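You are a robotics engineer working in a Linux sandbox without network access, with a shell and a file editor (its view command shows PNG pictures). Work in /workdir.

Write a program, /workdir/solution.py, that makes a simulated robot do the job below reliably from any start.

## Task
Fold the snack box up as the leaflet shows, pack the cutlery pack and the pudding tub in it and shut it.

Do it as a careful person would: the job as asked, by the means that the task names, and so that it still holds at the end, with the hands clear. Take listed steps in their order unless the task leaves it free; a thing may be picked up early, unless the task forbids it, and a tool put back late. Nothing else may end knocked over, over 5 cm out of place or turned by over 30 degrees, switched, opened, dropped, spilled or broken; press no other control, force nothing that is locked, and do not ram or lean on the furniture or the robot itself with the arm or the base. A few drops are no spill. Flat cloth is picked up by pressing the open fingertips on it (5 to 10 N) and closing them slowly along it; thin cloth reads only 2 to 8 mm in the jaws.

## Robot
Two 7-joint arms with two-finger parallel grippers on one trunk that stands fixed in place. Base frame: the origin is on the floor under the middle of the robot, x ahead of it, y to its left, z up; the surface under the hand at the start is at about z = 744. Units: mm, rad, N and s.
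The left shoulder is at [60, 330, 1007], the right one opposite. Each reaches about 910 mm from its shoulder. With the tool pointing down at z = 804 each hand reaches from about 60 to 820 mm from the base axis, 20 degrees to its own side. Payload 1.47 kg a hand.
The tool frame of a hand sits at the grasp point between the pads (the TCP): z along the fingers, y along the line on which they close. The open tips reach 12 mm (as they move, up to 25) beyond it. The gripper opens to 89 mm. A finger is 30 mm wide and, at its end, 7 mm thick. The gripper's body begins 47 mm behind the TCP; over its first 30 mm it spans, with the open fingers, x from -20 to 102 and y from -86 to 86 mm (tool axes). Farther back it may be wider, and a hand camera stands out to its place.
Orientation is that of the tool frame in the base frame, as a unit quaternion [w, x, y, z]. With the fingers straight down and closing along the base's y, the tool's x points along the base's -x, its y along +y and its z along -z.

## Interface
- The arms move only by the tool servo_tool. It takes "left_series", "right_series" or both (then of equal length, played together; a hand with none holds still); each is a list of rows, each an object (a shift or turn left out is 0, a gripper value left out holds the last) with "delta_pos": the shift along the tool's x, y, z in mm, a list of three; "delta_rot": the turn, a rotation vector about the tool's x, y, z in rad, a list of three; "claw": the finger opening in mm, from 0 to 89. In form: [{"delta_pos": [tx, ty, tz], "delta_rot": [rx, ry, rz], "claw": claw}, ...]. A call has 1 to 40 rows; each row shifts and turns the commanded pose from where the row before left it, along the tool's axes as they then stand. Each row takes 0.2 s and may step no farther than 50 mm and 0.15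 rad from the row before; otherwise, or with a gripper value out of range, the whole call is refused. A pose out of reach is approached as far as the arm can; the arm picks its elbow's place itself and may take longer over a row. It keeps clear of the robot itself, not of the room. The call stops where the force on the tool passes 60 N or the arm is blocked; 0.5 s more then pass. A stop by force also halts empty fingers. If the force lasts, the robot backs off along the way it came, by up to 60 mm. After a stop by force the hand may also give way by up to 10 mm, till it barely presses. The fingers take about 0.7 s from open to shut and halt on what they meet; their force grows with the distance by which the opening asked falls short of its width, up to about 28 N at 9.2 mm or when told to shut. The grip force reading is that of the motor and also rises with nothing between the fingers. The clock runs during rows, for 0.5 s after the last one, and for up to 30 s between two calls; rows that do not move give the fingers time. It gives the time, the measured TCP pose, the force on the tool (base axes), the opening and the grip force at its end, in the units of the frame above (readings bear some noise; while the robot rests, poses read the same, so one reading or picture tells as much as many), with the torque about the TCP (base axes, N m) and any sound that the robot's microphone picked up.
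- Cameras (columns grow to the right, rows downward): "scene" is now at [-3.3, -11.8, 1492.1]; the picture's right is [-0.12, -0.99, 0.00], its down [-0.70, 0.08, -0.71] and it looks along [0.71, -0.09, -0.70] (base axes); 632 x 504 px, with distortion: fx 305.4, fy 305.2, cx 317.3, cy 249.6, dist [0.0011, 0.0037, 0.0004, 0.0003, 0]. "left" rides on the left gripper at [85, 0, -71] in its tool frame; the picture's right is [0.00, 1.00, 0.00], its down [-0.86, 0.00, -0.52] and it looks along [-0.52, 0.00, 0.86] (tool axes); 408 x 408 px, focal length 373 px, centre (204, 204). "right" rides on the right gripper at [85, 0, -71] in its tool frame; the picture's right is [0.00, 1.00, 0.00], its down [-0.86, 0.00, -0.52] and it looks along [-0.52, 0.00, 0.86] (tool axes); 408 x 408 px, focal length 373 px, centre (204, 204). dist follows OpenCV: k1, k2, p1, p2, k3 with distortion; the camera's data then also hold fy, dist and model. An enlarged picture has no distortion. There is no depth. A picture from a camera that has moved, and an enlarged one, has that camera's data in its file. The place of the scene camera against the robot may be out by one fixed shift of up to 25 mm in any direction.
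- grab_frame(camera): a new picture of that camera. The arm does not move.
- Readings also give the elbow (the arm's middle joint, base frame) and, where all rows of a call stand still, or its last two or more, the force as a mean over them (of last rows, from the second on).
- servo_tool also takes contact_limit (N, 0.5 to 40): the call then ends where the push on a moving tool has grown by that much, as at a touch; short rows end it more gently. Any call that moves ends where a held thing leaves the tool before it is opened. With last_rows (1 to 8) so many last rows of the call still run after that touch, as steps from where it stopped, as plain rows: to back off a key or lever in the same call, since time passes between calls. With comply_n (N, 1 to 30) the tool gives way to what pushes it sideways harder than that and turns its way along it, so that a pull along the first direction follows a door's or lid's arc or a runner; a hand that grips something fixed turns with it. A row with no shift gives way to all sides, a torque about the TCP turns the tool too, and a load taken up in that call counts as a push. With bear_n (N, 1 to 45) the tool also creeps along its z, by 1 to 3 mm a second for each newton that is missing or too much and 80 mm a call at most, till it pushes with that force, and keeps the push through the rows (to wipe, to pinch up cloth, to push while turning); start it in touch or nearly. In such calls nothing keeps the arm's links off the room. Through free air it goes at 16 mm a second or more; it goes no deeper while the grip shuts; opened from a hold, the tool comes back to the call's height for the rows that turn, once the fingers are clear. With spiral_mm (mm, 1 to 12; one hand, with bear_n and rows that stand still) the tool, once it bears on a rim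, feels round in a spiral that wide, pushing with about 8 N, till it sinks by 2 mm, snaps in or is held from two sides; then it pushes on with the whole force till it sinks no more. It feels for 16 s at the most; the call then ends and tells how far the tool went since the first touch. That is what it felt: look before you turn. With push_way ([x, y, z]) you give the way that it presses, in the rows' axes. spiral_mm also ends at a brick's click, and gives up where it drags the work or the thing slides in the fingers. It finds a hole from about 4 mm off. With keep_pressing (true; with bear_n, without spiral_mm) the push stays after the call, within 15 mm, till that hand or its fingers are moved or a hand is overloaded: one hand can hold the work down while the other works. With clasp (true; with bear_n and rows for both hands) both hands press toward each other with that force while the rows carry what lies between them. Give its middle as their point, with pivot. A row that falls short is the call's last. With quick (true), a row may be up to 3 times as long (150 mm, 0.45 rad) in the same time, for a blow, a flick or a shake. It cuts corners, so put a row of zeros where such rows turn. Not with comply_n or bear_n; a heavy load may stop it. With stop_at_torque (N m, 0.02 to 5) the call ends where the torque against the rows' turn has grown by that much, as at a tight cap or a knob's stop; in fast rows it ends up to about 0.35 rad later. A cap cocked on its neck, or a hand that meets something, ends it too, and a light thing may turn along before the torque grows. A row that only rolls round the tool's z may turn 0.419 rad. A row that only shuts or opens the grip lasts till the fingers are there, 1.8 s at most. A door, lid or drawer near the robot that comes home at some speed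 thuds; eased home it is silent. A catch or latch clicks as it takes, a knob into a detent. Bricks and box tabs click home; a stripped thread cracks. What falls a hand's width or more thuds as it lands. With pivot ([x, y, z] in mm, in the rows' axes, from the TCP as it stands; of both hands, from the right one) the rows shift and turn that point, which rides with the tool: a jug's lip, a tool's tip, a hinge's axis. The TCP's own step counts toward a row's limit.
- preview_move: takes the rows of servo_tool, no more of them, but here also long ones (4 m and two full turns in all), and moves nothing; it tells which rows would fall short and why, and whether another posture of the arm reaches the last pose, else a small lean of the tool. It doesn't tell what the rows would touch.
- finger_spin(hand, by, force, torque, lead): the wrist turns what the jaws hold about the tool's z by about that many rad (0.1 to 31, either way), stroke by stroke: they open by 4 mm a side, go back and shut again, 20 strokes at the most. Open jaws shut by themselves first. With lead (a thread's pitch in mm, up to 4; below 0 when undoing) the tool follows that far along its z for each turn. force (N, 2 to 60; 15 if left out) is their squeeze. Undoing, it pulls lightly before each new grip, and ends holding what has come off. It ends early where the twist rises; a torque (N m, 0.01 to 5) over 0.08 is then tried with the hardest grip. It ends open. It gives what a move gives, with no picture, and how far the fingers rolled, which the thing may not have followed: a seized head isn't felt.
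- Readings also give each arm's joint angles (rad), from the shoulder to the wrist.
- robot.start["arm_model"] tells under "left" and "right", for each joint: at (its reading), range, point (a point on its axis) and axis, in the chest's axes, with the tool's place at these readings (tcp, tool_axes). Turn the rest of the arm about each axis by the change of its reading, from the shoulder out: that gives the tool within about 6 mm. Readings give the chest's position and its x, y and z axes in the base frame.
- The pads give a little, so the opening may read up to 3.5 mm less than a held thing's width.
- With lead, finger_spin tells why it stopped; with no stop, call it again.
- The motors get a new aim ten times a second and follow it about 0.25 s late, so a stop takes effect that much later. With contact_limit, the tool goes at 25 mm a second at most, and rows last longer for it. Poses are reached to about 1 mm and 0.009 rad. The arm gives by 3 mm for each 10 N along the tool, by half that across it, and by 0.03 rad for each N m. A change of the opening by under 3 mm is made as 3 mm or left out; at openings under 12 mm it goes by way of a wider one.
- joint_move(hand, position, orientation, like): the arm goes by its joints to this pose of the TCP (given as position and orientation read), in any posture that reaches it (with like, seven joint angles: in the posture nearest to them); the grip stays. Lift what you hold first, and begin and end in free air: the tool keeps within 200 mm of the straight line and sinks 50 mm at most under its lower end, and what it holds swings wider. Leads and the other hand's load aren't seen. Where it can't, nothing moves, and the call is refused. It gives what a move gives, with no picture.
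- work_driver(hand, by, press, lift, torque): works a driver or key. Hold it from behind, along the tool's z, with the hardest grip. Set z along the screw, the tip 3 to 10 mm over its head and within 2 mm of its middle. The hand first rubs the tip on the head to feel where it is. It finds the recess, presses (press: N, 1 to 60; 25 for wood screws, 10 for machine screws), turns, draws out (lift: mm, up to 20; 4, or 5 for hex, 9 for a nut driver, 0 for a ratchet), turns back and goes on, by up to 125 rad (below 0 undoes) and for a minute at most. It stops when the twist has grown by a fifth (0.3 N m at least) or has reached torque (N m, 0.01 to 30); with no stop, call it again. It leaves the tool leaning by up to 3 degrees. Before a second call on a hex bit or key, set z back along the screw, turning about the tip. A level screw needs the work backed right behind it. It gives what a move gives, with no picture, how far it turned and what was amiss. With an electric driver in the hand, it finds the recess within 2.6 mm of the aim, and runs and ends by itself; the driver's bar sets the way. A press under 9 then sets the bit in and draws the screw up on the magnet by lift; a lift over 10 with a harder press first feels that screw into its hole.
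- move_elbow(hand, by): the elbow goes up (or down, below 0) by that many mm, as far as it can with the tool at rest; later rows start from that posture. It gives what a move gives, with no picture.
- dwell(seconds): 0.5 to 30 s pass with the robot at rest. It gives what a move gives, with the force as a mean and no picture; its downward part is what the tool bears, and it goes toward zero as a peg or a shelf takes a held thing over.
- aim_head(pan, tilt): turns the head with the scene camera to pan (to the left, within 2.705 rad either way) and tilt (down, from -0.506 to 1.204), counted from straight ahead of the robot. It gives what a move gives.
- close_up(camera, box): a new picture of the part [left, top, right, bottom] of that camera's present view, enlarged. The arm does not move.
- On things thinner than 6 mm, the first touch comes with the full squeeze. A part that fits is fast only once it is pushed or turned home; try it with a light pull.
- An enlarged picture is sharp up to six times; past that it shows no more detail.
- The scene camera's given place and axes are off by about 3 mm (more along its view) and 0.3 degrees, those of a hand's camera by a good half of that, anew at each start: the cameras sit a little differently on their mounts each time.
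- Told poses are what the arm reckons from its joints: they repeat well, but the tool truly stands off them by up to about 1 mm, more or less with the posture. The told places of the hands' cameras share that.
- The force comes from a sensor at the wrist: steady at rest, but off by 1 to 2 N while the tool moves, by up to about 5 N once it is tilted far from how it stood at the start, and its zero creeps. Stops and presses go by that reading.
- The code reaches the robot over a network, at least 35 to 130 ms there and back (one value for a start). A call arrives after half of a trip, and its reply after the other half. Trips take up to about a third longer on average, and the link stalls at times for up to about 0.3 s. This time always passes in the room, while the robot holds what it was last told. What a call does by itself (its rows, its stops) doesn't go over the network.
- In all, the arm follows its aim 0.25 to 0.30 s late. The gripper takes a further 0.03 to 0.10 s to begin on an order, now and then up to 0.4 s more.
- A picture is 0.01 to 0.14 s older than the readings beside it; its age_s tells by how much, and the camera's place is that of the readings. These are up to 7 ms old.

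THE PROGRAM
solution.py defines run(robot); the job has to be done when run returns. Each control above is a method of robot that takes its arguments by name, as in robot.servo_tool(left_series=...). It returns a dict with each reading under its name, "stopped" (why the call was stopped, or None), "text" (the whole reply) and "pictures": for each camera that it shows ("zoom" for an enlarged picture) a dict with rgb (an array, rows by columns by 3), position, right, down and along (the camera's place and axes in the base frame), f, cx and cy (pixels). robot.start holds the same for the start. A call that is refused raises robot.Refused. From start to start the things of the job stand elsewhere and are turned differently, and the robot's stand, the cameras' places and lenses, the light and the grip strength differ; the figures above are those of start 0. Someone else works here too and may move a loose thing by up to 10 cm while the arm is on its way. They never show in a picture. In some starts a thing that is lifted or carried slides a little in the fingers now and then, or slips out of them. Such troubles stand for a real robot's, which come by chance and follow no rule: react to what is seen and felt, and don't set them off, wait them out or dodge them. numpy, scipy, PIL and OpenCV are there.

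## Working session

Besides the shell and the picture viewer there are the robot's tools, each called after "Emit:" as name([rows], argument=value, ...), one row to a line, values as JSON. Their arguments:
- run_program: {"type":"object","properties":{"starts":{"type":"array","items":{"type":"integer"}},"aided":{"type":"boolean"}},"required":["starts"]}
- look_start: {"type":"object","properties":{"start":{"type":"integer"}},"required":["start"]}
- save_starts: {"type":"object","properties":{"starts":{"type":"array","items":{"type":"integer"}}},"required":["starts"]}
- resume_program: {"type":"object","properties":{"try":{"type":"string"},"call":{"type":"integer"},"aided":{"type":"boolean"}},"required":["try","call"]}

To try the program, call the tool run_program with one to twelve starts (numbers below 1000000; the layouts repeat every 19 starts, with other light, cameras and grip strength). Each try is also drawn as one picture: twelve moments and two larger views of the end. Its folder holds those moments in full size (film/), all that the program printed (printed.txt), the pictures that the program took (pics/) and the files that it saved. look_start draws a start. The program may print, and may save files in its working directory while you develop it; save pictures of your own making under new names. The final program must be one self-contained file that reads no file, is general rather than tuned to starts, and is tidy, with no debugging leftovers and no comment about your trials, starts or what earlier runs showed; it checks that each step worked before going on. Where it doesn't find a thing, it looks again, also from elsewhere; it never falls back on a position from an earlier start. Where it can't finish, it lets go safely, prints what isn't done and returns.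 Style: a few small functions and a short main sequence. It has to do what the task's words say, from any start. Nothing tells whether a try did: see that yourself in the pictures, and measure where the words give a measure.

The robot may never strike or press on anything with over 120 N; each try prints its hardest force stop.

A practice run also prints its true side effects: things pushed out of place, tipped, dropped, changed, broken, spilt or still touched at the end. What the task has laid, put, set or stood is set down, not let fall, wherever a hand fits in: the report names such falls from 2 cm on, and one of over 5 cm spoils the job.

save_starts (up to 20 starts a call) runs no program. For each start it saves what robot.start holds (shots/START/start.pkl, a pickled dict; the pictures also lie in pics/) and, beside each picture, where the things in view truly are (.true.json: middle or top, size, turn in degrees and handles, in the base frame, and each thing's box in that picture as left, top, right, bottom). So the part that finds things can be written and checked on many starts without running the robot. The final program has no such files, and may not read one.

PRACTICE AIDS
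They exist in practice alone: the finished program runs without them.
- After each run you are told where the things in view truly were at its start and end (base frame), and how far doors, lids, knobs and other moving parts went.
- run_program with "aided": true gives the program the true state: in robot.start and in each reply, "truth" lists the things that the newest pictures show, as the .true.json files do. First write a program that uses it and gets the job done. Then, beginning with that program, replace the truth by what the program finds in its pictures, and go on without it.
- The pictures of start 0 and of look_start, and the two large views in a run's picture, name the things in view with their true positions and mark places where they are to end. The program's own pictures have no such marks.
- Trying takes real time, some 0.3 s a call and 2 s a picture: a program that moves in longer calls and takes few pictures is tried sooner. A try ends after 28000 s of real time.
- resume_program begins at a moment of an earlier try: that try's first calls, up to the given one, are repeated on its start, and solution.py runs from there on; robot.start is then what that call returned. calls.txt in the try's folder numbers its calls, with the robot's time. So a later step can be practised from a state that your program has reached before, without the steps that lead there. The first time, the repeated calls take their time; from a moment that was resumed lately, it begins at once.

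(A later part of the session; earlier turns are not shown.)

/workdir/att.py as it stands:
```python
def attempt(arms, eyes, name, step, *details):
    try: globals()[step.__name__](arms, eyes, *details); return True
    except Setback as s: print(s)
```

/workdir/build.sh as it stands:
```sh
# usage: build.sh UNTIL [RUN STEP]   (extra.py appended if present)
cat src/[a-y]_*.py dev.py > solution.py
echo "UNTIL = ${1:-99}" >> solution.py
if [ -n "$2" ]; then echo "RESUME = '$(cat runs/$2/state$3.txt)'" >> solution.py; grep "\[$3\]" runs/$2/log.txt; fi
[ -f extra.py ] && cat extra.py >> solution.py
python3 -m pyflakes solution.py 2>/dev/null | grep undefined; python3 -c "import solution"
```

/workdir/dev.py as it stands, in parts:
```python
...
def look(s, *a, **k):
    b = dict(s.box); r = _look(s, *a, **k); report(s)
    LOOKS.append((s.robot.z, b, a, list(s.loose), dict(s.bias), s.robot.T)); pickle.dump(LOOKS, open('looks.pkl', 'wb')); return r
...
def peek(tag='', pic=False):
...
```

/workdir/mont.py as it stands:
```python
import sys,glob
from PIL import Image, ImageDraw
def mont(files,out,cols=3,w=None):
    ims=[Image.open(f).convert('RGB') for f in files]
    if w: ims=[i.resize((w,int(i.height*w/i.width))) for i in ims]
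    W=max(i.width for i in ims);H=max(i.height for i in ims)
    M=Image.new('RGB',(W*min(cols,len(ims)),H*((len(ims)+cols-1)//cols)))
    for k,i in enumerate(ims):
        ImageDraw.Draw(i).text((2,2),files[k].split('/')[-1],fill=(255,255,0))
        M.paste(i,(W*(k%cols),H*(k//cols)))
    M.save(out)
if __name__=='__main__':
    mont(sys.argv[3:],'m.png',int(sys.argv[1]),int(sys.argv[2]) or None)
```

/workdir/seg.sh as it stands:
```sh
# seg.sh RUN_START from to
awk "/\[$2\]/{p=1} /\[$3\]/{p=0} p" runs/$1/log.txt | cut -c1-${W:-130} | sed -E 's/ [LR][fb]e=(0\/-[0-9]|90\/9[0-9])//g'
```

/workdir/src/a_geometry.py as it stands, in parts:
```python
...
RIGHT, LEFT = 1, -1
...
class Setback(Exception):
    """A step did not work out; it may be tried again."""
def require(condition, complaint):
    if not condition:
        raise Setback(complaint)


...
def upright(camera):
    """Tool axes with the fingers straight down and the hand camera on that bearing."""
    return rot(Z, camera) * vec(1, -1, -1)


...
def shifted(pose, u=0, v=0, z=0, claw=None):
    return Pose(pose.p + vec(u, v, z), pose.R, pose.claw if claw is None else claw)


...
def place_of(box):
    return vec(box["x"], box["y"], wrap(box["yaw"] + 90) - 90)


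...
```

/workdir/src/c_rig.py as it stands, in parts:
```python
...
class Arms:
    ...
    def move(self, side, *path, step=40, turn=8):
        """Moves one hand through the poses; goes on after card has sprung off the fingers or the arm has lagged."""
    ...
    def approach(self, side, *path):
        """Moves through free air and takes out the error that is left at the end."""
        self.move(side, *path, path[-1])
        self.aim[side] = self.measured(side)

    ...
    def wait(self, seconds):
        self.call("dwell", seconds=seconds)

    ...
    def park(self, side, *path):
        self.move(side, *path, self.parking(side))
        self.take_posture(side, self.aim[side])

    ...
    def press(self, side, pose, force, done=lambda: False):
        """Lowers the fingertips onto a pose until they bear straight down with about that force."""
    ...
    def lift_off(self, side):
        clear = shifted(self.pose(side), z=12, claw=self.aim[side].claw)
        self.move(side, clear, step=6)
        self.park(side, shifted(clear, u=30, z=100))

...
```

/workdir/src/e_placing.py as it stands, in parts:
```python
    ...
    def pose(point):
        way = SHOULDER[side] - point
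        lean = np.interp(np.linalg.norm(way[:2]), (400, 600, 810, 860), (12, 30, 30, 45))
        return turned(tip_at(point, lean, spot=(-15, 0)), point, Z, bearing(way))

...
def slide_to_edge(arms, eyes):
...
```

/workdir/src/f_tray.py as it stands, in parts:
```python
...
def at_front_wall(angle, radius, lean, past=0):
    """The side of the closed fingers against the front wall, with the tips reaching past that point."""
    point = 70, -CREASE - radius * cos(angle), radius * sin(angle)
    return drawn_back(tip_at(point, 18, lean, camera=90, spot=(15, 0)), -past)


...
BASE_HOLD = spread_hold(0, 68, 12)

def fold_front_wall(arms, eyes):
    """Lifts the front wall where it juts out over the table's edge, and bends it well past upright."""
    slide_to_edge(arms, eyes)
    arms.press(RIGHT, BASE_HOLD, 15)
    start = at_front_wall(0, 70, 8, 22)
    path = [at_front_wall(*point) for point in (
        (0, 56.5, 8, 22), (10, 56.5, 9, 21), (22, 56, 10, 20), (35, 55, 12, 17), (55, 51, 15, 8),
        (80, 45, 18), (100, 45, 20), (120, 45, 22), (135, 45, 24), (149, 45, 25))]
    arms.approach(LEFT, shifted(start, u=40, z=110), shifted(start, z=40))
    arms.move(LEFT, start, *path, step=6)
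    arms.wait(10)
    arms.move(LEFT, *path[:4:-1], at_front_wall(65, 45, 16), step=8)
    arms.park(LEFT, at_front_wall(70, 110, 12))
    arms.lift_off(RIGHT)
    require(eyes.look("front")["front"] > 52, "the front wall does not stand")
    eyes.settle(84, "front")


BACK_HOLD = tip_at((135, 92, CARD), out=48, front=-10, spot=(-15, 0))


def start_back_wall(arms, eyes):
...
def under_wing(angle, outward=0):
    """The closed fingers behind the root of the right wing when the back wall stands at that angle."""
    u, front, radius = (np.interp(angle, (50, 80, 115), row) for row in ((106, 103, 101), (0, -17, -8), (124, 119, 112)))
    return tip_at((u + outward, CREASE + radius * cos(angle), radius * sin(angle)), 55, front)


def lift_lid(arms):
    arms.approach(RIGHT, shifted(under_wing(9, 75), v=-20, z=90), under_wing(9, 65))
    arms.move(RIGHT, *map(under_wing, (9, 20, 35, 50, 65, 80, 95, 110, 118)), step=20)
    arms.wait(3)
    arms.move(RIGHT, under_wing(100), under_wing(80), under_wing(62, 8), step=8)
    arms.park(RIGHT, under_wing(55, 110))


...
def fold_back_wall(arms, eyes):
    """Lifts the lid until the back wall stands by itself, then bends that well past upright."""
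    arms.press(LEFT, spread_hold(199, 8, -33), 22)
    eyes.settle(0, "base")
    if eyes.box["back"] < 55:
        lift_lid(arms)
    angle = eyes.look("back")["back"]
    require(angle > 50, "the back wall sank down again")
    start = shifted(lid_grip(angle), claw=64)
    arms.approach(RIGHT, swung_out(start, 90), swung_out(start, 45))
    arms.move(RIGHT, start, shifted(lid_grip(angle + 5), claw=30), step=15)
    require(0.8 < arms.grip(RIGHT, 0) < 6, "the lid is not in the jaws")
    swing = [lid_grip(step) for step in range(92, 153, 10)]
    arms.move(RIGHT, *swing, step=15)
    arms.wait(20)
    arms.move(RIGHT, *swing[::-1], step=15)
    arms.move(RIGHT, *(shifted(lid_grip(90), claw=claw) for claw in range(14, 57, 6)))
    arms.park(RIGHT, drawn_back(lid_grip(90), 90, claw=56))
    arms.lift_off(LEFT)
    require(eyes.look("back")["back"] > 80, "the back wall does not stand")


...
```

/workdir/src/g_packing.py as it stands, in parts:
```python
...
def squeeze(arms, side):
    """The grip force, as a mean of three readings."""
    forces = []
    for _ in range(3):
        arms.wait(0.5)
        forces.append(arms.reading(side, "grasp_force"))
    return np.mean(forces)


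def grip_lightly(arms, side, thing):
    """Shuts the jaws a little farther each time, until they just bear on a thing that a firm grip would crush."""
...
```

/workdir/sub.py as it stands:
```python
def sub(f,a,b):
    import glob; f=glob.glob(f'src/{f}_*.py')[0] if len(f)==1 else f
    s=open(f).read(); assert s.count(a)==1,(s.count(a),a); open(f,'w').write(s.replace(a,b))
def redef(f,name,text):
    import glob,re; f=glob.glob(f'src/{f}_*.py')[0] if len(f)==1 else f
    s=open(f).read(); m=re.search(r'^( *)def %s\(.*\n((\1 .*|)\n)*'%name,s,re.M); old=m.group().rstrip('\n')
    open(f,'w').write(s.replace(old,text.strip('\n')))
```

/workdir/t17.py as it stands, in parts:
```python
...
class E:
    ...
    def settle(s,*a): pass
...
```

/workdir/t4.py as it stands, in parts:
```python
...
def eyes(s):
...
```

```bash
cd /workdir; sh seg.sh 122_start42 3 5 | head -24; echo; sh seg.sh 118_start42 3 5; echo; sh seg.sh 122_start39 3 7 | grep -v short | head -30; echo;  sh seg.sh 122_start36 12 15
```

```text
#17 t=40 [3] raise the front wall
  box 521 -175 -95.8 err -0.9 0.3 -0.2 z-0.3
  route to [ 436. -160. -110.] 26 [70. 70.] 0
  box 435 -155 -109.5 err -1.0 1.1 -0.2 z-0.3
  stop#54 fold_front_wall+9 stopped in row 35 (right hand): the held thing left the tool; the commanded pose is now th
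  stop#61 fold_front_wall+13 stopped in row 4 (right hand): the held thing left the tool; the commanded pose is now the
  box 459 -159 -120.5 err -2.0 -0.1 -0.2 z-0.3 front=55
#67 t=138 [4] slide the blank within easy reach
  box 457 -157 -120.7 err -4.0 1.7 -0.3 z-0.3 front=84/56
!! the front wall is not in the jaws.
  box 436 -146 -121.3 err -2.9 1.1 -0.3 z-0.3
  box 436 -146 -121.3 err -2.7 1.0 -0.3 z-0.3 front=84/49
!! the front wall is not in the jaws.
  box 416 -136 -121.8 err -1.3 -0.2 -0.4 z-0.3
  box 417 -136 -121.8 err -1.1 0.4 -0.4 z-0.3 front=84/48
!! the front wall is not in the jaws.
  box 399 -126 -122.5 err -0.7 -0.0 -0.4 z-0.3
  box 399 -126 -122.4 err -0.6 0.2 -0.1 z-0.3 front=84/46
!! the front wall is not in the jaws.
  box 382 -116 -124.1 err -0.2 0.6 -0.1 z-0.3
  box 382 -116 -124.1 err -0.3 0.4 -0.1 z-0.3 front=84/46
!! the front wall is not in the jaws.
  bias {'x': -1.0, 'y': -5.4, 'yaw': 0.0, 'z': 13.8}
GAVE UP

#17 t=38 [3] raise the front wall
  box 521 -176 -95.6 err -0.8 -0.1 -0.2 z-0.3
  route to [ 436. -160. -110.] 26 [70. 70.] 0
  box 435 -156 -109.6 err -1.3 0.4 -0.2 z-0.3
  stop#61 fold_front_wall+13 stopped in row 4 (right hand): the held thing left the tool; the commanded pose is now the
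  box 443 -156 -113.4 err -1.8 1.1 -0.6 z-0.3 front=90
#67 t=137 [4] slide the blank within easy reach
  box 443 -156 -113.4 err -1.7 1.0 -0.6 z-0.3 front=84/79
  route to [ 508. -205. -100.] 24 [131. -70.] 0
  box 507 -205 -100.4 err -1.6 0.7 -0.5 z-0.3 front=84/79
  box 505 -205 -100.3 err -3.3 0.8 -0.3 z-0.3 front=84/79
  bias {'x': 3.0, 'y': -7.1, 'yaw': 0.2, 'z': 11.4}

#17 t=37 [3] raise the front wall
  box 440 -169 -68.7 err -0.1 1.3 -0.4 z0.3
  route to [ 400. -160.  -95.] 24 [70. 70.] 0
  box 400 -158 -94.4 err -0.6 1.3 -0.4 z0.3
  stop#59 fold_front_wall+13 stopped in row 4 (right hand): the held thing left the tool; the commanded pose is now the
  box 404 -156 -96.3 err -0.8 0.8 -0.0 z0.3 front=90
#64 t=129 [4] slide the blank within easy reach
  route to [ 472. -160. -100.] 19 [131. 131.] 0
  box 472 -160 -99.9 err -0.4 0.5 0.1 z0.3
  box 473 -160 -99.8 err -0.0 -0.1 0.2 z0.3
  bias {'x': -3.9, 'y': 2.2, 'yaw': 0.0, 'z': 13.3}
#89 t=173 [5] break the back crease
  box 475 -160 -100.2 err -9.3 1.5 0.1 z-28.7 front=84/72
#107 t=209 [6] raise the back wall
  box 475 -161 -100.3 err -0.1 -0.3 0.2 z0.3 front=84/77 back=30/30
!! the back wall sank down again.
  box 524 -168 -99.0 err 42.4 -9.5 0.4 z-29.7 front=84/77 back=-6 Rbe=0/21
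  box 450 -131 -112.8 err 0.2 0.3 0.3 z0.3 front=84/77 back=36/36 Rbe=0/21
!! the back wall sank down again.
  box 423 -126 -113.6 err 0.0 0.0 0.1 z0.3 back=36 Rbe=0/21
  box 424 -126 -114.0 err -0.1 0.2 -0.0 z0.3 front=84/77 back=62/62 Rbe=0/14
  box 328 -62 -129.1 err -1.1 0.8 -0.0 z0.3 back=62/62 Rbe=0/13
  box 329 -61 -129.8 err -0.4 2.2 -0.6 z0.3 front=84/77 back=62/62
  box 313 -132 -135.2 err -0.7 1.6 -0.1 z0.3 front=84/77 back=55/56 Rbe=0/13
GAVE UP

#293 t=693 [12] pack the cutlery pack
  in box None [-325.  177.   16.] -25
  grip 34.0>34.4 [0.8] Fz -0.60
  box 554 -264 -95.0 err -0.0 -1.1 0.0 z-0.1 back=89/89
  squeeze 0.07 Fz -0.80 at [-48. 238. -62.]
  squeeze 0.07 Fz -0.60 at [-48. 238. -62.]
!! the cutlery pack slipped out.
  box 554 -264 -95.0 err 0.0 -0.9 0.1 z-0.1 back=89
  in box None [-326.  177.   16.] -25
  grip 34.0>34.4 [0.1 0.1 1.4] Fz -0.90
  box 554 -264 -95.0 err -0.0 -1.1 0.0 z-0.1 back=89/89
  squeeze 1.43 Fz -1.20 at [ 10.   0. -27.]
  box 554 -263 -95.3 err -0.5 -1.0 -0.1 z-0.1 back=88
  in box [  4. -10.] [ 3. -9. 10.] 1
#372 t=817 [13] make room for the tub
  box 554 -262 -95.1 err -0.2 -0.6 -0.3 z-0.1 back=88
  in box [ 3. 33.] [ 3. 35. 10.] 2
#388 t=852 [14] pack the pudding tub
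  in box None [-459.  153.   26.] 67
!! the pudding tub is not in the jaws.
  box 554 -262 -94.9 err -0.2 -0.6 -0.1 z-0.1 back=88
  in box None [-375.  162.   26.] 66
  grip 53.6>54.4 [0.5 0.3 0.6 1.  1.9] Fz -0.90
  box 554 -262 -95.0 err -0.1 -0.4 -0.2 z-0.1 back=88/89
  squeeze 1.87 Fz -1.80 at [ -0.   8. -13.]
  box 554 -262 -95.1 err -0.4 -0.6 -0.3 z-0.1 back=88
  in box [ -2. -10.] [-2. -6. 20.] 80
```

View /workdir/runs/122_start42/film.png

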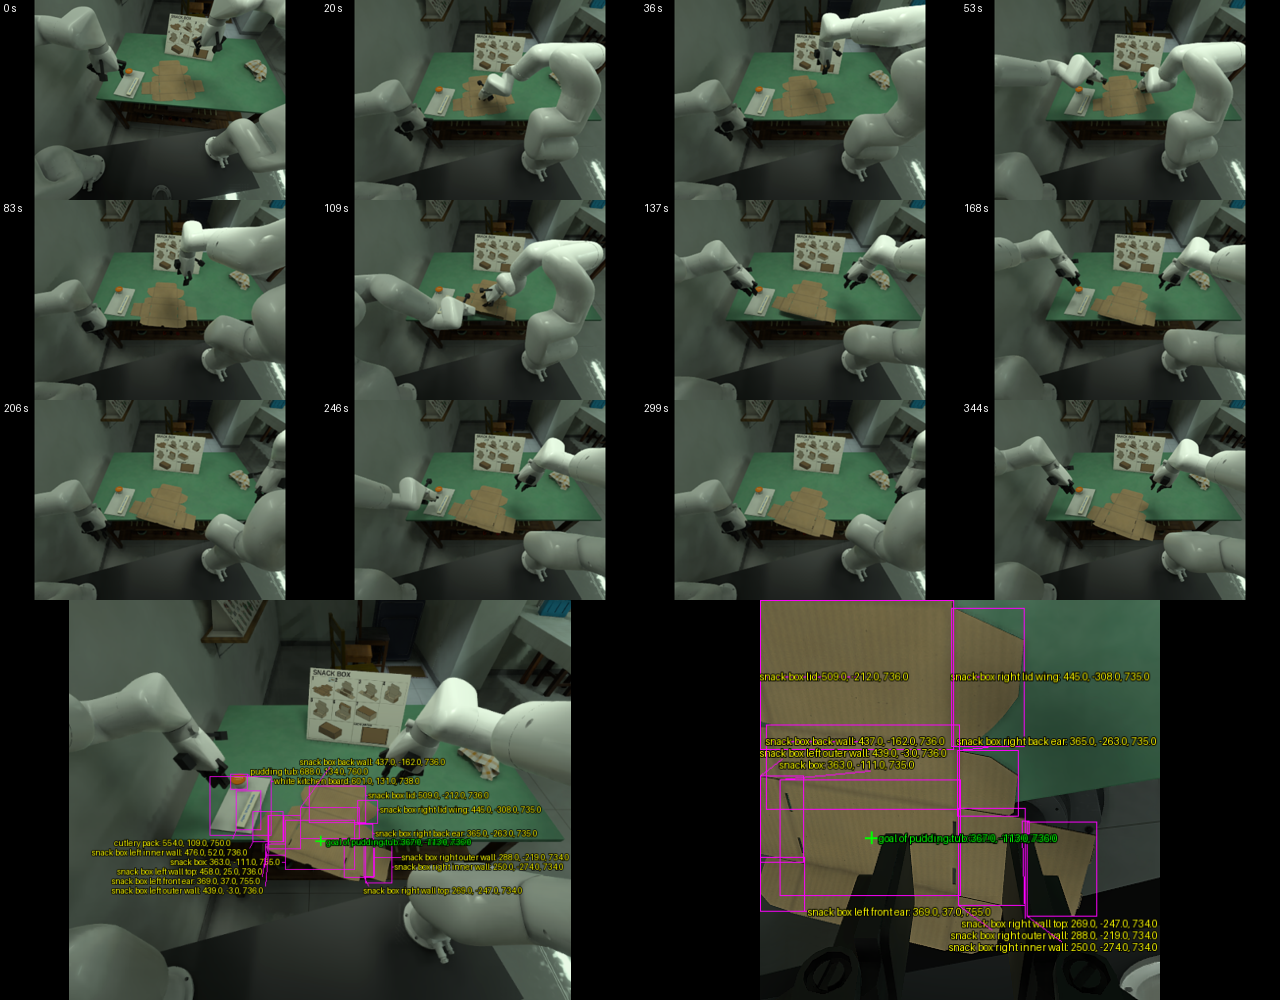

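```bash
cd /workdir; for d in runs/11[58]_* runs/122_* runs/09[0-9]_*; do [ -f $d/log.txt ] && grep -q "\[3\]" $d/log.txt && awk -v d=${d#runs/} '/\[3\]/{p=1} /\[4\]/{p=2} /\[5\]/{p=3} /\[6\]/{p=4} /\[7\]/{p=5} p==1&&/box/{x0=x;y0=y;a0=a;x=$2;y=$3;a=$4; if(match($0,/front=[0-9]+/))f=substr($0,RSTART+6,RLENGTH-6)} p==2&&!t&&match($0,/front=84\/[0-9]+/){t=substr($0,RSTART+9,RLENGTH-9)} p==4&&match($0,/back=[-0-9\/]+/){b=b" "substr($0,RSTART+5,RLENGTH-5)"@"$2","$4} END{sub("_start",":",d); printf "%s %d,%.0f f=%s/%s b%s\n",d,x-x0,a-a0,f,t,substr(b,1,60)}' $d/log.txt; done | head -34; sh seg.sh 118_start39 5 7
```

```text
115:0 1,0 f=90/ b 68/67@537,-95.0 86@536,-95.1
115:11 -2,-1 f=90/ b 58/56@348,-107.3 84@344,-107.8
115:12 3,-1 f=90/ b 58/58@537,-95.5 82@538,-95.1
115:13 1,0 f=/ b
115:15 1,-1 f=90/ b 71/70@584,-95.3 85@584,-95.1
115:16 2,-1 f=90/ b 61/58@553,-96.2 61@547,-96.0 60/58@548,-96.3 60@542,-96.1 6
115:17 0,-1 f=90/ b 63/60@538,-95.5 87@537,-95.8
115:18 3,-2 f=90/ b 63/60@528,-94.7 84@529,-94.0
115:28 1,-1 f=90/ b 62/61@426,-100.0 83@428,-99.7 83/83@427,-99.7 83@428,-99.6
115:6 -1,0 f=90/ b 63/62@443,-100.5 83@444,-99.9
115:8 0,-1 f=90/ b 74/73@567,-95.5 85@569,-94.7
118:39 5,-2 f=90/ b 55/54@474,-100.9 84@474,-100.6
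118:40 3,-2 f=90/ b 62/61@508,-100.8 85@508,-100.2
118:41 1,-1 f=90/ b 59/58@501,-100.4 85@501,-100.1
118:42 8,-4 f=90/79 b 62/60@505,-101.6 85@503,-101.8
118:43 4,-2 f=90/ b 69/68@544,-95.7 86@544,-95.4
118:45 1,-1 f=90/ b 74/73@478,-95.7 86@477,-95.3
118:51 4,-1 f=90/ b 62/62@480,-100.0 84@482,-99.5
118:52 2,-1 f=90/ b 51/51@535,-99.7 85@534,-99.2
118:57 3,-1 f=90/ b 63/61@538,-95.1 85@539,-94.5
118:63 3,-0 f=90/ b 62/61@450,-100.7 85@451,-100.0
122:36 1,-1 f=90/ b 62/61@545,-95.9 87@544,-95.8
122:39 4,-2 f=90/ b 30/30@475,-100.3 -6@524,-99.0 36/36@450,-112.8 36@423,-113.
122:42 24,-11 f=55/56 b
122:52 2,-1 f=90/ b 64/60@555,-95.1 85@556,-94.8
122:63 0,-1 f=90/ b 74/73@450,-100.7 86@449,-100.5
122:67 2,-1 f=90/ b 59/58@451,-95.5 84@453,-94.8
096:12 515,-105 f=90/ b 87@529,-101.4
096:13 420,-105 f=90/ b 90@462,-103.8
096:14 491,-85 f=90/ b 90@540,-97.7
096:15 553,-82 f=90/ b 88@572,-100.8
096:16 534,-76 f=90/ b 85@552,-101.0
096:17 525,-100 f=90/ b 92@535,-98.4
096:18 498,-115 f=90/77 b 87@506,-98.5
#87 t=167 [5] break the back crease
  box 474 -160 -100.6 err -9.8 1.6 -0.3 z-28.9 front=84/71
#105 t=206 [6] raise the back wall
  box 474 -161 -100.9 err -0.4 -0.2 -0.2 z0.1 front=84/73 back=55/54 Rw=0/33
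  stop#128 fold_back_wall+18 stopped in row 5 (left hand): the held thing left the tool; the commanded pose is now the 
  box 474 -161 -100.6 err -0.8 -0.2 0.0 z0.1 back=84 Rw=0/12
```

```bash
cd /workdir; sed -n 108,135p runs/122_start39/calls.txt | tr '\n' ';'; cat att.py - > extra.py <<'E'
def lift_lid(arms):
    arms.approach(RIGHT, shifted(under_wing(9, 75), v=-20, z=90), under_wing(9, 65)); peek('a',1)
    for a in (9, 20, 35, 50, 65, 80, 95, 110, 118):
        arms.move(RIGHT, under_wing(a), step=20); peek('%d %s'%(a,np.round(arms.pose(RIGHT).p-under_wing(a).p)),1)
    raise Setback('stop')
E
sh build.sh 6 122_start39 6
```

```text
108 213.0 s servo_tool;109 214.2 s servo_tool;110 215.2 s servo_tool;111 216.2 s servo_tool;112 217.2 s servo_tool;113 218.7 s servo_tool;114 223.5 s servo_tool;115 227.8 s servo_tool;116 231.4 s dwell;117 236.0 s servo_tool;118 240.7 s servo_tool;119 241.5 s joint_move;120 241.6 s close_up;121 242.7 s servo_tool;122 244.7 s servo_tool;123 247.1 s servo_tool;124 249.5 s servo_tool;125 250.7 s servo_tool;126 252.2 s joint_move;127 255.8 s servo_tool;128 257.1 s joint_move;129 257.1 s close_up;130 257.4 s close_up;131 260.9 s servo_tool;132 262.1 s servo_tool;133 263.1 s servo_tool;134 264.1 s servo_tool;135 265.0 s servo_tool;#107 t=209 [6] raise the back wall
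```

Emit:
resume_program(try="122_start39", call=107, aided=true)

```text
start 39: the program ran to its end; ended at 233 s after 26 calls; force stops 0; side effects: snack box right dust is still touched; snack box left inner is still touched; picture: runs/123_start39/film.png
truly, at the start (base frame, mm): snack box middle [440.0, -171.0, 742.0], turned -68.0 degrees; cutlery pack middle [669.0, 250.0, 757.0], turned -121.0 degrees; snack box inside top [443.0, -169.0, 743.0], turned -68.0 degrees; pudding tub middle [679.0, 113.0, 767.0], turned 151.0 degrees; snack box front wall middle [357.0, -204.0, 742.0], turned to 0.0 degrees (shut 90.0, open 0.0); snack box back wall middle [523.0, -138.0, 742.0], turned to -0.0 degrees (shut 90.0, open 0.0); snack box right outer wall middle [488.0, -294.0, 742.0], turned to -0.0 degrees (shut 90.0, open 0.0); snack box right front ear middle [404.0, -319.0, 742.0], turned to -0.0 degrees (shut 90.0, open 0.0); snack box left outer wall middle [391.0, -48.0, 742.0], turned to -0.0 degrees (shut 90.0, open 0.0); snack box left front ear middle [312.0, -88.0, 742.0], turned to -0.0 degrees (shut 90.0, open 0.0); snack box right back ear middle [567.0, -254.0, 742.0], turned to 0.0 degrees (shut 90.0, open 0.0); snack box right wall top middle [501.0, -324.0, 742.0], turned to -0.0 degrees (shut 90.0, open 0.0); snack box left back ear middle [475.0, -23.0, 742.0], turned to 0.0 degrees (shut 90.0, open 0.0); snack box left wall top middle [379.0, -17.0, 742.0], turned to -0.0 degrees (shut 90.0, open 0.0); snack box right inner wall middle [513.0, -355.0, 742.0], turned to 0.0 degrees (shut 90.0, open 0.0); snack box lid middle [605.0, -105.0, 742.0], turned to -0.0 degrees (shut 90.0, open 0.0)
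truly, at the end (base frame, mm): snack box middle [474.0, -161.0, 742.0], turned -101.0 degrees; cutlery pack middle [669.0, 250.0, 757.0], turned -121.0 degrees; snack box inside top [478.0, -161.0, 743.0], turned -101.0 degrees; pudding tub middle [679.0, 113.0, 767.0], turned 151.0 degrees; snack box right lid wing middle [444.0, -273.0, 842.0], turned to 4.4 degrees (shut 90.0, open 0.0); snack box left inner wall middle [511.0, 34.0, 742.0], turned to 0.3 degrees (shut 90.0, open 0.0); snack box left wall top middle [504.0, 2.0, 742.0], turned to -0.3 degrees (shut 90.0, open 0.0); snack box left outer wall middle [498.0, -31.0, 742.0], turned to -0.0 degrees (shut 90.0, open 0.0); snack box left back ear middle [540.0, -47.0, 767.0], turned to -1.4 degrees (shut 90.0, open 0.0); snack box right back ear middle [493.0, -291.0, 767.0], turned to 0.0 degrees (shut 90.0, open 0.0); snack box left front ear middle [430.0, -26.0, 770.0], turned to -1.2 degrees (shut 90.0, open 0.0); snack box right outer wall middle [449.0, -290.0, 742.0], turned to 0.0 degrees (shut 90.0, open 0.0); snack box left lid wing middle [488.0, -45.0, 843.0], turned to 0.5 degrees (shut 90.0, open 0.0); snack box right front ear middle [384.0, -270.0, 770.0], turned to -1.2 degrees (shut 90.0, open 0.0); snack box lid middle [467.0, -159.0, 842.0], turned to 3.6 degrees (shut 90.0, open 0.0); snack box right wall top middle [443.0, -323.0, 742.0], turned to 0.1 degrees (shut 90.0, open 0.0)
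truly, parts that move: snack box front wall turns from 90 (shut) to 0 (open) degrees: 0 at the start, 0 to 140.9 on the way, 71.9 at the end; snack box back wall turns from 90 (shut) to 0 (open) degrees: -0 at the start, -0 to 78.4 on the way, 65.4 at the end; snack box right outer wall turns from 90 (shut) to 0 (open) degrees: -0 at the start, -0 to 0.5 on the way, 0 at the end; snack box right front ear turns from 90 (shut) to 0 (open) degrees: -0 at the start, -6.2 to -0 on the way, -1.2 at the end; snack box left outer wall turns from 90 (shut) to 0 (open) degrees: -0 at the start, -0 to 4 on the way, -0 at the end; snack box left front ear turns from 90 (shut) to 0 (open) degrees: -0 at the start, -6.2 to -0 on the way, -1.2 at the end; snack box right back ear turns from 90 (shut) to 0 (open) degrees: 0 at the start, 0 to 0 on the way, 0 at the end; snack box right wall top turns from 90 (shut) to 0 (open) degrees: -0 at the start, -0 to 0.1 on the way, 0.1 at the end
stop
```

```bash
cd /workdir; d=$(ls -d runs/* | tail -1); cat $d/log.txt; python mont.py 4 400 $(ls $d/pics/*zoom.png | sed -n '1p;2p;4,9p')
```

```text
#107 t=0 [6] raise the back wall
   a r F0.0,-0.2,0.2 l F-0.4,-0.3,21.0
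   9 [-0.  0.  0.] r F0.8,0.1,0.1 l F-0.7,0.0,20.5 back=32
   20 [ 0. -0. -0.] r F0.1,0.0,-0.3 l F-0.8,0.2,20.3 back=39 Rw=2
   35 [ 0. -0.  0.] r F0.2,0.0,-0.1 l F-0.8,0.3,20.2 back=47 Lo=3
   50 [0. 1. 0.] r F-0.0,0.2,-0.2 l F-0.7,0.2,20.3 back=56 Rw=6
   65 [0. 1. 0.] r F0.3,-0.0,-0.9 l F-0.1,-0.7,21.1 back=65 lid=3 Rw=9
   80 [0. 0. 1.] r F0.2,0.8,-0.7 l F-0.8,0.0,20.4 Lt=3 Li=2
   95 [0. 1. 0.] r F0.7,1.1,-0.3 l F-0.8,0.2,20.5 Rw=11
   110 [-0.  0.  1.] r F-0.1,0.4,-0.1 l F-0.5,0.1,20.5 Rw=4 Lo=-0 Lt=-0 Li=0
   118 [-0.  1.  1.] r F-0.0,0.6,0.3 l F-0.4,-0.3,20.9
!! stop
GAVE UP
```

View /workdir/m.png

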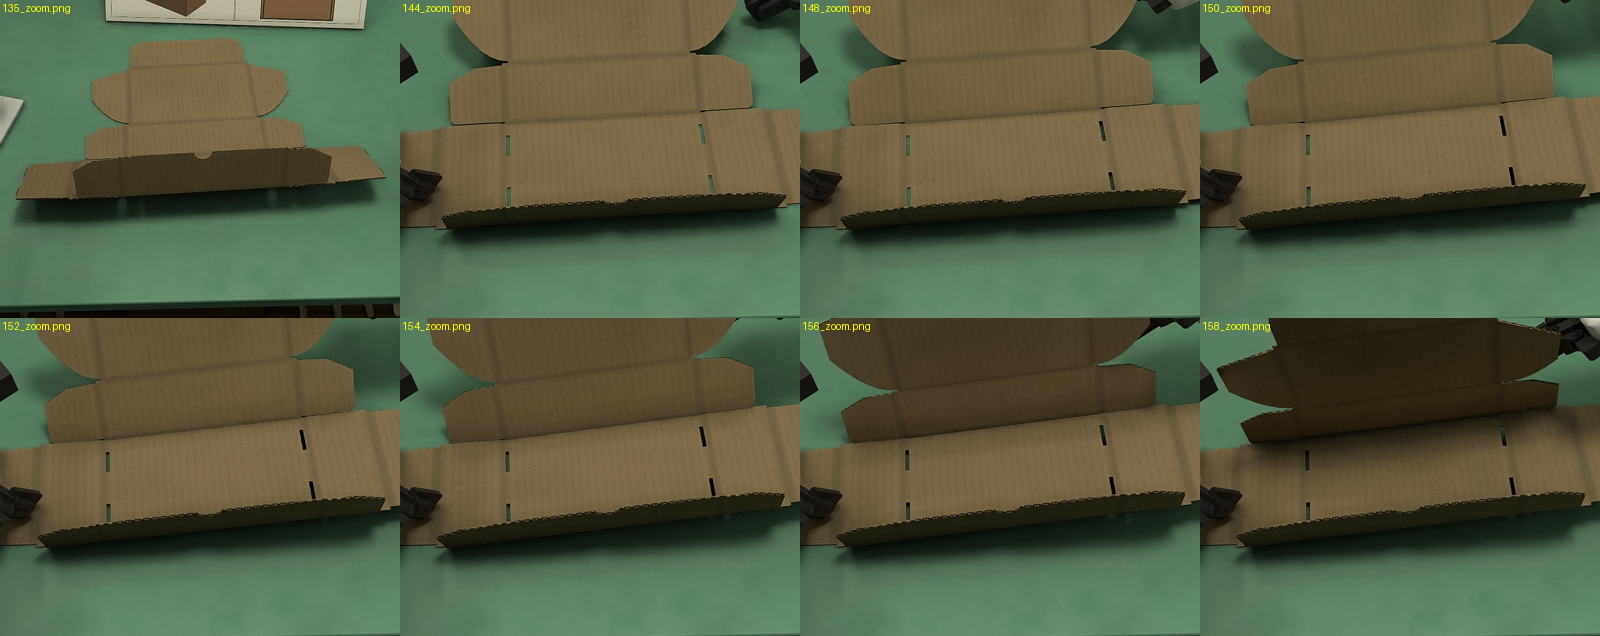

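```bash
cd /workdir; python - <<'E'
from sub import *
sub('f','(124, 119, 112)','(140, 135, 122)')
sub('f','''    if eyes.box["back"] < 55:
        lift_lid(arms)
    angle = eyes.look("back")["back"]
    require(angle > 50, "the back wall sank down again")
''','''    for _ in range(3):
        if eyes.box["back"] < 53:
            lift_lid(arms)
            eyes.look("back")
    angle = eyes.box["back"]
    require(angle > 45, "the back wall sank down again")
''')
sub('f','''110, 118)), step=20)
    arms.wait(3)''','''110, 118)), step=15)
    arms.wait(5)''')
redef('f','fold_front_wall','''
def fold_front_wall(arms, eyes):
    """Lifts the front wall where it juts out over the table's edge, and bends it well past upright."""
    bend = [at_front_wall(*point) for point in (
        (35, 55, 12, 17), (55, 51, 15, 8), (80, 45, 18), (100, 45, 20), (120, 45, 22), (135, 45, 24), (149, 45, 25))]
    if eyes.box["front"] < 30:
        slide_to_edge(arms, eyes)
        lift = [at_front_wall(*point) for point in ((0, 70, 8, 22), (0, 56.5, 8, 22), (10, 56.5, 9, 21), (22, 56, 10, 20))]
    else:
        lift = [shifted(bend[0], v=-22)]
    arms.press(RIGHT, BASE_HOLD, 15)
    arms.approach(LEFT, shifted(lift[0], u=40, z=110), shifted(lift[0], z=40))
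    arms.move(LEFT, *lift, *bend, step=6)
    arms.wait(10)
    arms.move(LEFT, *bend[:1:-1], at_front_wall(65, 45, 16), step=8)
    arms.park(LEFT, at_front_wall(70, 110, 12))
    arms.lift_off(RIGHT)
    slip = np.abs(place_of(eyes.box) - place_of(eyes.look("front")))
    require(eyes.box["front"] > 70 and (slip < (14, 14, 7)).all(), "the front wall was not bent far enough")
    eyes.settle(84, "front")
''')
E
cat > extra.py <<'E'
SHIFT=-1
_ff=fold_front_wall
def ff(a,e):
    if e.box['front']==84: e.look('front')
    _ff(a,e)
STEPS=STEPS[:3]+(('front',ff),)+STEPS[4:]
E
sh build.sh 6 122_start42 4
```

```text
#67 t=138 [4] slide the blank within easy reach
```

Emit:
resume_program(try="122_start42", call=67, aided=true)

```text
start 42: the program ran to its end; ended at 364 s after 91 calls; force stops 0; side effects: none; picture: runs/124_start42/film.png
truly, at the start (base frame, mm): snack box middle [521.0, -176.0, 735.0], turned -95.0 degrees; cutlery pack middle [557.0, 112.0, 750.0], turned -25.0 degrees; snack box inside top [525.0, -177.0, 736.0], turned -95.0 degrees; pudding tub middle [692.0, 136.0, 760.0], turned -113.0 degrees; snack box right wall top middle [505.0, -341.0, 735.0], turned to 0.0 degrees (shut 90.0, open 0.0); snack box right outer wall middle [508.0, -308.0, 735.0], turned to -0.0 degrees (shut 90.0, open 0.0); snack box right inner wall middle [502.0, -373.0, 735.0], turned to 0.0 degrees (shut 90.0, open 0.0); snack box right back ear middle [596.0, -308.0, 735.0], turned to 0.0 degrees (shut 90.0, open 0.0); snack box right front ear middle [421.0, -292.0, 735.0], turned to -0.0 degrees (shut 90.0, open 0.0); white kitchen board middle [605.0, 135.0, 738.0], turned -113.0 degrees; snack box left inner wall middle [539.0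, 21.0, 735.0], turned to 0.0 degrees (shut 90.0, open 0.0); snack box right lid wing middle [688.0, -309.0, 735.0], turned to 0.0 degrees (shut 90.0, open 0.0); snack box back wall middle [610.0, -185.0, 735.0], turned to -0.0 degrees (shut 90.0, open 0.0); snack box left wall top middle [536.0, -12.0, 735.0], turned to 0.0 degrees (shut 90.0, open 0.0); snack box left front ear middle [445.0, -44.0, 735.0], turned to -0.0 degrees (shut 90.0, open 0.0); snack box front wall middle [432.0, -168.0, 735.0], turned to 0.0 degrees (shut 90.0, open 0.0)
truly, at the end (base frame, mm): snack box middle [503.0, -204.0, 735.0], turned -100.0 degrees; cutlery pack middle [557.0, 112.0, 750.0], turned -25.0 degrees; snack box inside top [507.0, -205.0, 736.0], turned -100.0 degrees; pudding tub middle [692.0, 136.0, 760.0], turned -113.0 degrees; snack box left lid wing middle [589.0, -101.0, 855.0], turned to 0.7 degrees (shut 90.0, open 0.0); snack box right lid wing middle [551.0, -330.0, 855.0], turned to 0.6 degrees (shut 90.0, open 0.0); white kitchen board middle [605.0, 135.0, 738.0], turned -113.0 degrees; snack box left inner wall middle [536.0, -9.0, 735.0], turned to 0.2 degrees (shut 90.0, open 0.0); snack box right inner wall middle [470.0, -400.0, 735.0], turned to 0.0 degrees (shut 90.0, open 0.0); snack box left wall top middle [530.0, -41.0, 735.0], turned to -0.2 degrees (shut 90.0, open 0.0); snack box right front ear middle [415.0, -316.0, 763.0], turned to -1.1 degrees (shut 90.0, open 0.0); snack box left front ear middle [456.0, -70.0, 763.0], turned to -1.1 degrees (shut 90.0, open 0.0); snack box right wall top middle [475.0, -367.0, 735.0], turned to 0.0 degrees (shut 90.0, open 0.0); snack box left back ear middle [584.0, -92.0, 764.0], turned to -1.3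 degrees (shut 90.0, open 0.0); snack box left outer wall middle [525.0, -74.0, 735.0], turned to 0.0 degrees (shut 90.0, open 0.0); snack box right back ear middle [543.0, -337.0, 764.0], turned to -1.3 degrees (shut 90.0, open 0.0)
truly, parts that move: snack box right wall top turns from 90 (shut) to 0 (open) degrees: 0 at the start, 0 to 0 on the way, 0 at the end; snack box right outer wall turns from 90 (shut) to 0 (open) degrees: -0 at the start, -0 to 0.4 on the way, 0.2 at the end; snack box right inner wall turns from 90 (shut) to 0 (open) degrees: 0 at the start, 0 to 0 on the way, 0 at the end; snack box right back ear turns from 90 (shut) to 0 (open) degrees: 0 at the start, -1.3 to 0.1 on the way, -1.3 at the end; snack box right front ear turns from 90 (shut) to 0 (open) degrees: -0 at the start, -12 to -0 on the way, -1.1 at the end; snack box left inner wall turns from 90 (shut) to 0 (open) degrees: 0 at the start, -0.2 to 0.3 on the way, 0.2 at the end; snack box right lid wing turns from 90 (shut) to 0 (open) degrees: 0 at the start, 0 to 4.2 on the way, 0.6 at the end; snack box back wall turns from 90 (shut) to 0 (open) degrees: -0 at the start, -0 to 94.3 on the way, 85.6 at the end
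```

```bash
cd /workdir; d=$(ls -d runs/* | tail -1); cat $d/log.txt | cut -c1-130
```

```text
#67 t=0 [3] front
  box 460 -159 -120.5 err -1.3 -0.1 -0.2 z-0.3 front=54
  stop#80 fold_front_wall+15 stopped in row 4 (right hand): the held thing left the tool; the commanded pose is now the
  box 463 -160 -121.6 err -1.3 0.2 -0.2 z-0.3 front=90
#85 t=181 [4] slide the blank within easy reach
  route to [ 502. -205. -100.] 24 [131. -70.] 0
  box 501 -205 -100.0 err -1.1 0.2 -0.1 z-0.3
  box 502 -204 -100.0 err -0.9 0.4 -0.1 z-0.3
  bias {'x': 0.5, 'y': -6.1, 'yaw': 0.0, 'z': 11.7}
#110 t=228 [5] break the back crease
  box 501 -205 -100.0 err -1.4 0.1 -0.1 z-0.3
  box 501 -203 -100.4 err -10.7 1.9 -0.3 z-29.3 front=84/72
#129 t=267 [6] raise the back wall
  box 500 -205 -100.4 err -1.0 -0.1 -0.1 z-0.3 front=84/72 back=65/64
  stop#153 fold_back_wall+20 stopped in row 5 (left hand): the held thing left the tool; the commanded pose is now the 
  box 502 -205 -99.6 err -1.2 -0.3 -0.4 z-0.3 back=84
END #158 t=364
```

```bash
cd /workdir; rm extra.py; sh build.sh; cp -r src src124
```

```text
(no output)
```

Emit:
run_program(starts=[39,78,79,80,81,83,84,85,87,88], aided=true)

```text
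start 39: the program ran to its end; ended at 1040 s after 472 calls; force stops 0; side effects: none; picture: runs/125_start39/film.png
truly, at the start (base frame, mm): snack box middle [440.0, -171.0, 742.0], turned -68.0 degrees; cutlery pack middle [669.0, 250.0, 757.0], turned -121.0 degrees; snack box inside top [443.0, -169.0, 743.0], turned -68.0 degrees; pudding tub middle [679.0, 113.0, 767.0], turned 151.0 degrees; snack box front wall middle [357.0, -204.0, 742.0], turned to 0.0 degrees (shut 90.0, open 0.0); snack box back wall middle [523.0, -138.0, 742.0], turned to -0.0 degrees (shut 90.0, open 0.0); snack box right outer wall middle [488.0, -294.0, 742.0], turned to -0.0 degrees (shut 90.0, open 0.0); snack box right front ear middle [404.0, -319.0, 742.0], turned to -0.0 degrees (shut 90.0, open 0.0); snack box left outer wall middle [391.0, -48.0, 742.0], turned to -0.0 degrees (shut 90.0, open 0.0); snack box left front ear middle [312.0, -88.0, 742.0], turned to -0.0 degrees (shut 90.0, open 0.0); snack box right back ear middle [567.0, -254.0, 742.0], turned to 0.0 degrees (shut 90.0, open 0.0); snack box right wall top middle [501.0, -324.0, 742.0], turned to -0.0 degrees (shut 90.0, open 0.0); snack box left back ear middle [475.0, -23.0, 742.0], turned to 0.0 degrees (shut 90.0, open 0.0); snack box left wall top middle [379.0, -17.0, 742.0], turned to -0.0 degrees (shut 90.0, open 0.0); snack box right inner wall middle [513.0, -355.0, 742.0], turned to 0.0 degrees (shut 90.0, open 0.0); snack box lid middle [605.0, -105.0, 742.0], turned to -0.0 degrees (shut 90.0, open 0.0)
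truly, at the end (base frame, mm): snack box middle [505.0, -176.0, 742.0], turned -97.0 degrees; cutlery pack middle [542.0, -179.0, 751.0], turned 85.0 degrees; pudding tub middle [499.0, -176.0, 761.0], turned 164.0 degrees; snack box right wall top middle [493.0, -274.0, 804.0], turned to 88.5 degrees (shut 90.0, open 0.0); snack box left wall top middle [517.0, -78.0, 804.0], turned to 88.6 degrees (shut 90.0, open 0.0); snack box right outer wall middle [493.0, -276.0, 773.0], turned to 89.6 degrees (shut 90.0, open 0.0); snack box left outer wall middle [517.0, -76.0, 773.0], turned to 89.6 degrees (shut 90.0, open 0.0); snack box right inner wall middle [493.0, -271.0, 774.0], turned to 90.9 degrees (shut 90.0, open 0.0); snack box right lid wing middle [493.0, -265.0, 779.0], turned to 95.3 degrees (shut 90.0, open 0.0); snack box left inner wall middle [517.0, -81.0, 774.0], turned to 90.8 degrees (shut 90.0, open 0.0); snack box left lid wing middle [515.0, -86.0, 779.0], turned to 95.4 degrees (shut 90.0, open 0.0); white kitchen board middle [687.0, 200.0, 745.0], turned 151.0 degrees; snack box lid middle [505.0, -176.0, 802.0], turned to 90.9 degrees (shut 90.0, open 0.0); snack box front wall middle [447.0, -169.0, 773.0], turned to 89.4 degrees (shut 90.0, open 0.0); snack box tuck flap middle [449.0, -169.0, 772.0], turned to 88.6 degrees (shut 90.0, open 0.0); snack box back wall middle [563.0, -183.0, 773.0], turned to 91.0 degrees (shut 90.0, open 0.0)
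truly, parts that move: snack box front wall turns from 90 (shut) to 0 (open) degrees: 0 at the start, 0 to 139 on the way, 89.4 at the end; snack box back wall turns from 90 (shut) to 0 (open) degrees: -0 at the start, -0 to 94.2 on the way, 91 at the end; snack box right outer wall turns from 90 (shut) to 0 (open) degrees: -0 at the start, -0 to 90.5 on the way, 89.6 at the end; snack box right front ear turns from 90 (shut) to 0 (open) degrees: -0 at the start, -3.2 to 156.7 on the way, 89.8 at the end; snack box left outer wall turns from 90 (shut) to 0 (open) degrees: -0 at the start, -1.3 to 90.5 on the way, 89.6 at the end; snack box left front ear turns from 90 (shut) to 0 (open) degrees: -0 at the start, -3.2 to 158.8 on the way, 89.5 at the end; snack box right back ear turns from 90 (shut) to 0 (open) degrees: 0 at the start, -1.2 to 155 on the way, 89.8 at the end; snack box right wall top turns from 90 (shut) to 0 (open) degrees: -0 at the start, -0 to 103.4 on the way, 88.5 at the end

start 78: the program ran to its end; ended at 1041 s after 480 calls; force stops 0; side effects: none; picture: runs/125_start78/film.png
truly, at the start (base frame, mm): snack box middle [510.0, -139.0, 749.0], turned -66.0 degrees; cutlery pack middle [619.0, 188.0, 764.0], turned -29.0 degrees; snack box inside top [513.0, -138.0, 750.0], turned -66.0 degrees; pudding tub middle [755.0, 202.0, 774.0], turned -117.0 degrees; snack box front wall middle [428.0, -175.0, 749.0], turned to 0.0 degrees (shut 90.0, open 0.0); snack box right front ear middle [480.0, -289.0, 749.0], turned to -0.0 degrees (shut 90.0, open 0.0); snack box left front ear middle [379.0, -61.0, 749.0], turned to -0.0 degrees (shut 90.0, open 0.0); snack box right outer wall middle [563.0, -260.0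, 749.0], turned to -0.0 degrees (shut 90.0, open 0.0); snack box left outer wall middle [456.0, -19.0, 749.0], turned to -0.0 degrees (shut 90.0, open 0.0); snack box right wall top middle [577.0, -290.0, 749.0], turned to 0.0 degrees (shut 90.0, open 0.0); snack box left inner wall middle [429.0, 42.0, 749.0], turned to 0.0 degrees (shut 90.0, open 0.0); snack box back wall middle [591.0, -103.0, 749.0], turned to -0.0 degrees (shut 90.0, open 0.0); snack box left wall top middle [442.0, 12.0, 749.0], turned to 0.0 degrees (shut 90.0, open 0.0); snack box right inner wall middle [590.0, -320.0, 749.0], turned to 0.0 degrees (shut 90.0, open 0.0); snack box right back ear middle [640.0, -217.0, 749.0], turned to 0.0 degrees (shut 90.0, open 0.0); snack box left back ear middle [539.0, 10.0, 749.0], turned to 0.0 degrees (shut 90.0, open 0.0)
truly, at the end (base frame, mm): snack box middle [508.0, -174.0, 749.0], turned -98.0 degrees; cutlery pack middle [545.0, -178.0, 758.0], turned -96.0 degrees; pudding tub middle [502.0, -173.0, 768.0], turned -115.0 degrees; snack box right wall top middle [494.0, -272.0, 811.0], turned to 88.7 degrees (shut 90.0, open 0.0); snack box left wall top middle [523.0, -76.0, 811.0], turned to 88.6 degrees (shut 90.0, open 0.0); snack box right outer wall middle [494.0, -274.0, 780.0], turned to 89.6 degrees (shut 90.0, open 0.0); snack box left outer wall middle [523.0, -74.0, 780.0], turned to 89.6 degrees (shut 90.0, open 0.0); snack box right inner wall middle [495.0, -269.0, 780.0], turned to 90.6 degrees (shut 90.0, open 0.0); snack box right lid wing middle [495.0, -263.0, 785.0], turned to 95.0 degrees (shut 90.0, open 0.0); snack box left inner wall middle [522.0, -79.0, 780.0], turned to 90.7 degrees (shut 90.0, open 0.0);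 snack box left lid wing middle [521.0, -84.0, 785.0], turned to 94.8 degrees (shut 90.0, open 0.0); white kitchen board middle [668.0, 207.0, 752.0], turned -117.0 degrees; snack box lid middle [508.0, -174.0, 809.0], turned to 91.0 degrees (shut 90.0, open 0.0); snack box front wall middle [450.0, -165.0, 779.0], turned to 89.4 degrees (shut 90.0, open 0.0); snack box tuck flap middle [452.0, -166.0, 779.0], turned to 88.6 degrees (shut 90.0, open 0.0); snack box back wall middle [566.0, -182.0, 780.0], turned to 91.0 degrees (shut 90.0, open 0.0)
truly, parts that move: snack box front wall turns from 90 (shut) to 0 (open) degrees: 0 at the start, 0 to 146.4 on the way, 89.4 at the end; snack box right front ear turns from 90 (shut) to 0 (open) degrees: -0 at the start, -19.9 to 158 on the way, 89.8 at the end; snack box left front ear turns from 90 (shut) to 0 (open) degrees: -0 at the start, -19.9 to 159.5 on the way, 89.5 at the end; snack box right outer wall turns from 90 (shut) to 0 (open) degrees: -0 at the start, -0 to 90.5 on the way, 89.6 at the end; snack box left outer wall turns from 90 (shut) to 0 (open) degrees: -0 at the start, -0.8 to 90.5 on the way, 89.6 at the end; snack box right wall top turns from 90 (shut) to 0 (open) degrees: 0 at the start, 0 to 103.9 on the way, 88.7 at the end; snack box left inner wall turns from 90 (shut) to 0 (open) degrees: 0 at the start, -0.4 to 105.7 on the way, 90.7 at the end; snack box back wall turns from 90 (shut) to 0 (open) degrees: -0 at the start, -0 to 92.4 on the way, 91 at the end

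start 79: the program ran to its end; ended at 1128 s after 544 calls; force stops 0; side effects: none; picture: runs/125_start79/film.png
truly, at the start (base frame, mm): snack box middle [547.0, -224.0, 734.0], turned -104.0 degrees; cutlery pack middle [583.0, 107.0, 750.0], turned -34.0 degrees; snack box inside top [551.0, -225.0, 735.0], turned -104.0 degrees; pudding tub middle [720.0, 110.0, 759.0], turned -122.0 degrees; white kitchen board middle [634.0, 123.0, 737.0], turned -122.0 degrees; snack box right front ear middle [432.0, -324.0, 734.0], turned to -0.0 degrees (shut 90.0, open 0.0); snack box left front ear middle [492.0, -82.0, 734.0], turned to -0.0 degrees (shut 90.0, open 0.0); snack box left inner wall middle [595.0, -32.0, 734.0], turned to 0.0 degrees (shut 90.0, open 0.0); snack box front wall middle [461.0, -203.0, 734.0], turned to 0.0 degrees (shut 90.0, open 0.0); snack box left wall top middle [587.0, -63.0, 734.0], turned to 0.0 degrees (shut 90.0, open 0.0); snack box right outer wall middle [516.0, -352.0, 734.0], turned to -0.0 degrees (shut 90.0, open 0.0); snack box left outer wall middle [579.0, -96.0, 734.0], turned to -0.0 degrees (shut 90.0, open 0.0); snack box right wall top middle [508.0, -384.0, 734.0], turned to -0.0 degrees (shut 90.0, open 0.0); snack box right inner wall middle [500.0, -416.0, 734.0], turned to 0.0 degrees (shut 90.0, open 0.0); snack box right back ear middle [603.0, -366.0, 734.0], turned to 0.0 degrees (shut 90.0, open 0.0); snack box back wall middle [634.0, -245.0, 734.0], turned to -0.0 degrees (shut 90.0, open 0.0)
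truly, at the end (base frame, mm): snack box middle [509.0, -205.0, 734.0], turned -97.0 degrees; cutlery pack middle [540.0, -210.0, 744.0], turned -97.0 degrees; pudding tub middle [499.0, -206.0, 753.0], turned -108.0 degrees; white kitchen board middle [634.0, 123.0, 737.0], turned -122.0 degrees; snack box right wall top middle [498.0, -303.0, 797.0], turned to 88.3 degrees (shut 90.0, open 0.0); snack box left wall top middle [520.0, -107.0, 797.0], turned to 88.3 degrees (shut 90.0, open 0.0); snack box right outer wall middle [497.0, -306.0, 766.0], turned to 89.6 degrees (shut 90.0, open 0.0); snack box left outer wall middle [520.0, -105.0, 766.0], turned to 89.6 degrees (shut 90.0, open 0.0); snack box right inner wall middle [498.0, -300.0, 766.0], turned to 91.1 degrees (shut 90.0, open 0.0); snack box right lid wing middle [498.0, -295.0, 771.0], turned to 94.8 degrees (shut 90.0, open 0.0); snack box left inner wall middle [520.0, -110.0, 766.0], turned to 91.0 degrees (shut 90.0, open 0.0); snack box left lid wing middle [519.0, -115.0, 771.0], turned to 94.2 degrees (shut 90.0, open 0.0); snack box lid middle [509.0, -205.0, 794.0], turned to 91.1 degrees (shut 90.0, open 0.0); snack box front wall middle [450.0, -199.0, 765.0], turned to 89.4 degrees (shut 90.0, open 0.0); snack box tuck flap middle [452.0, -199.0, 764.0], turned to 88.5 degrees (shut 90.0, open 0.0); snack box back wall middle [566.0, -212.0, 766.0], turned to 90.9 degrees (shut 90.0, open 0.0)
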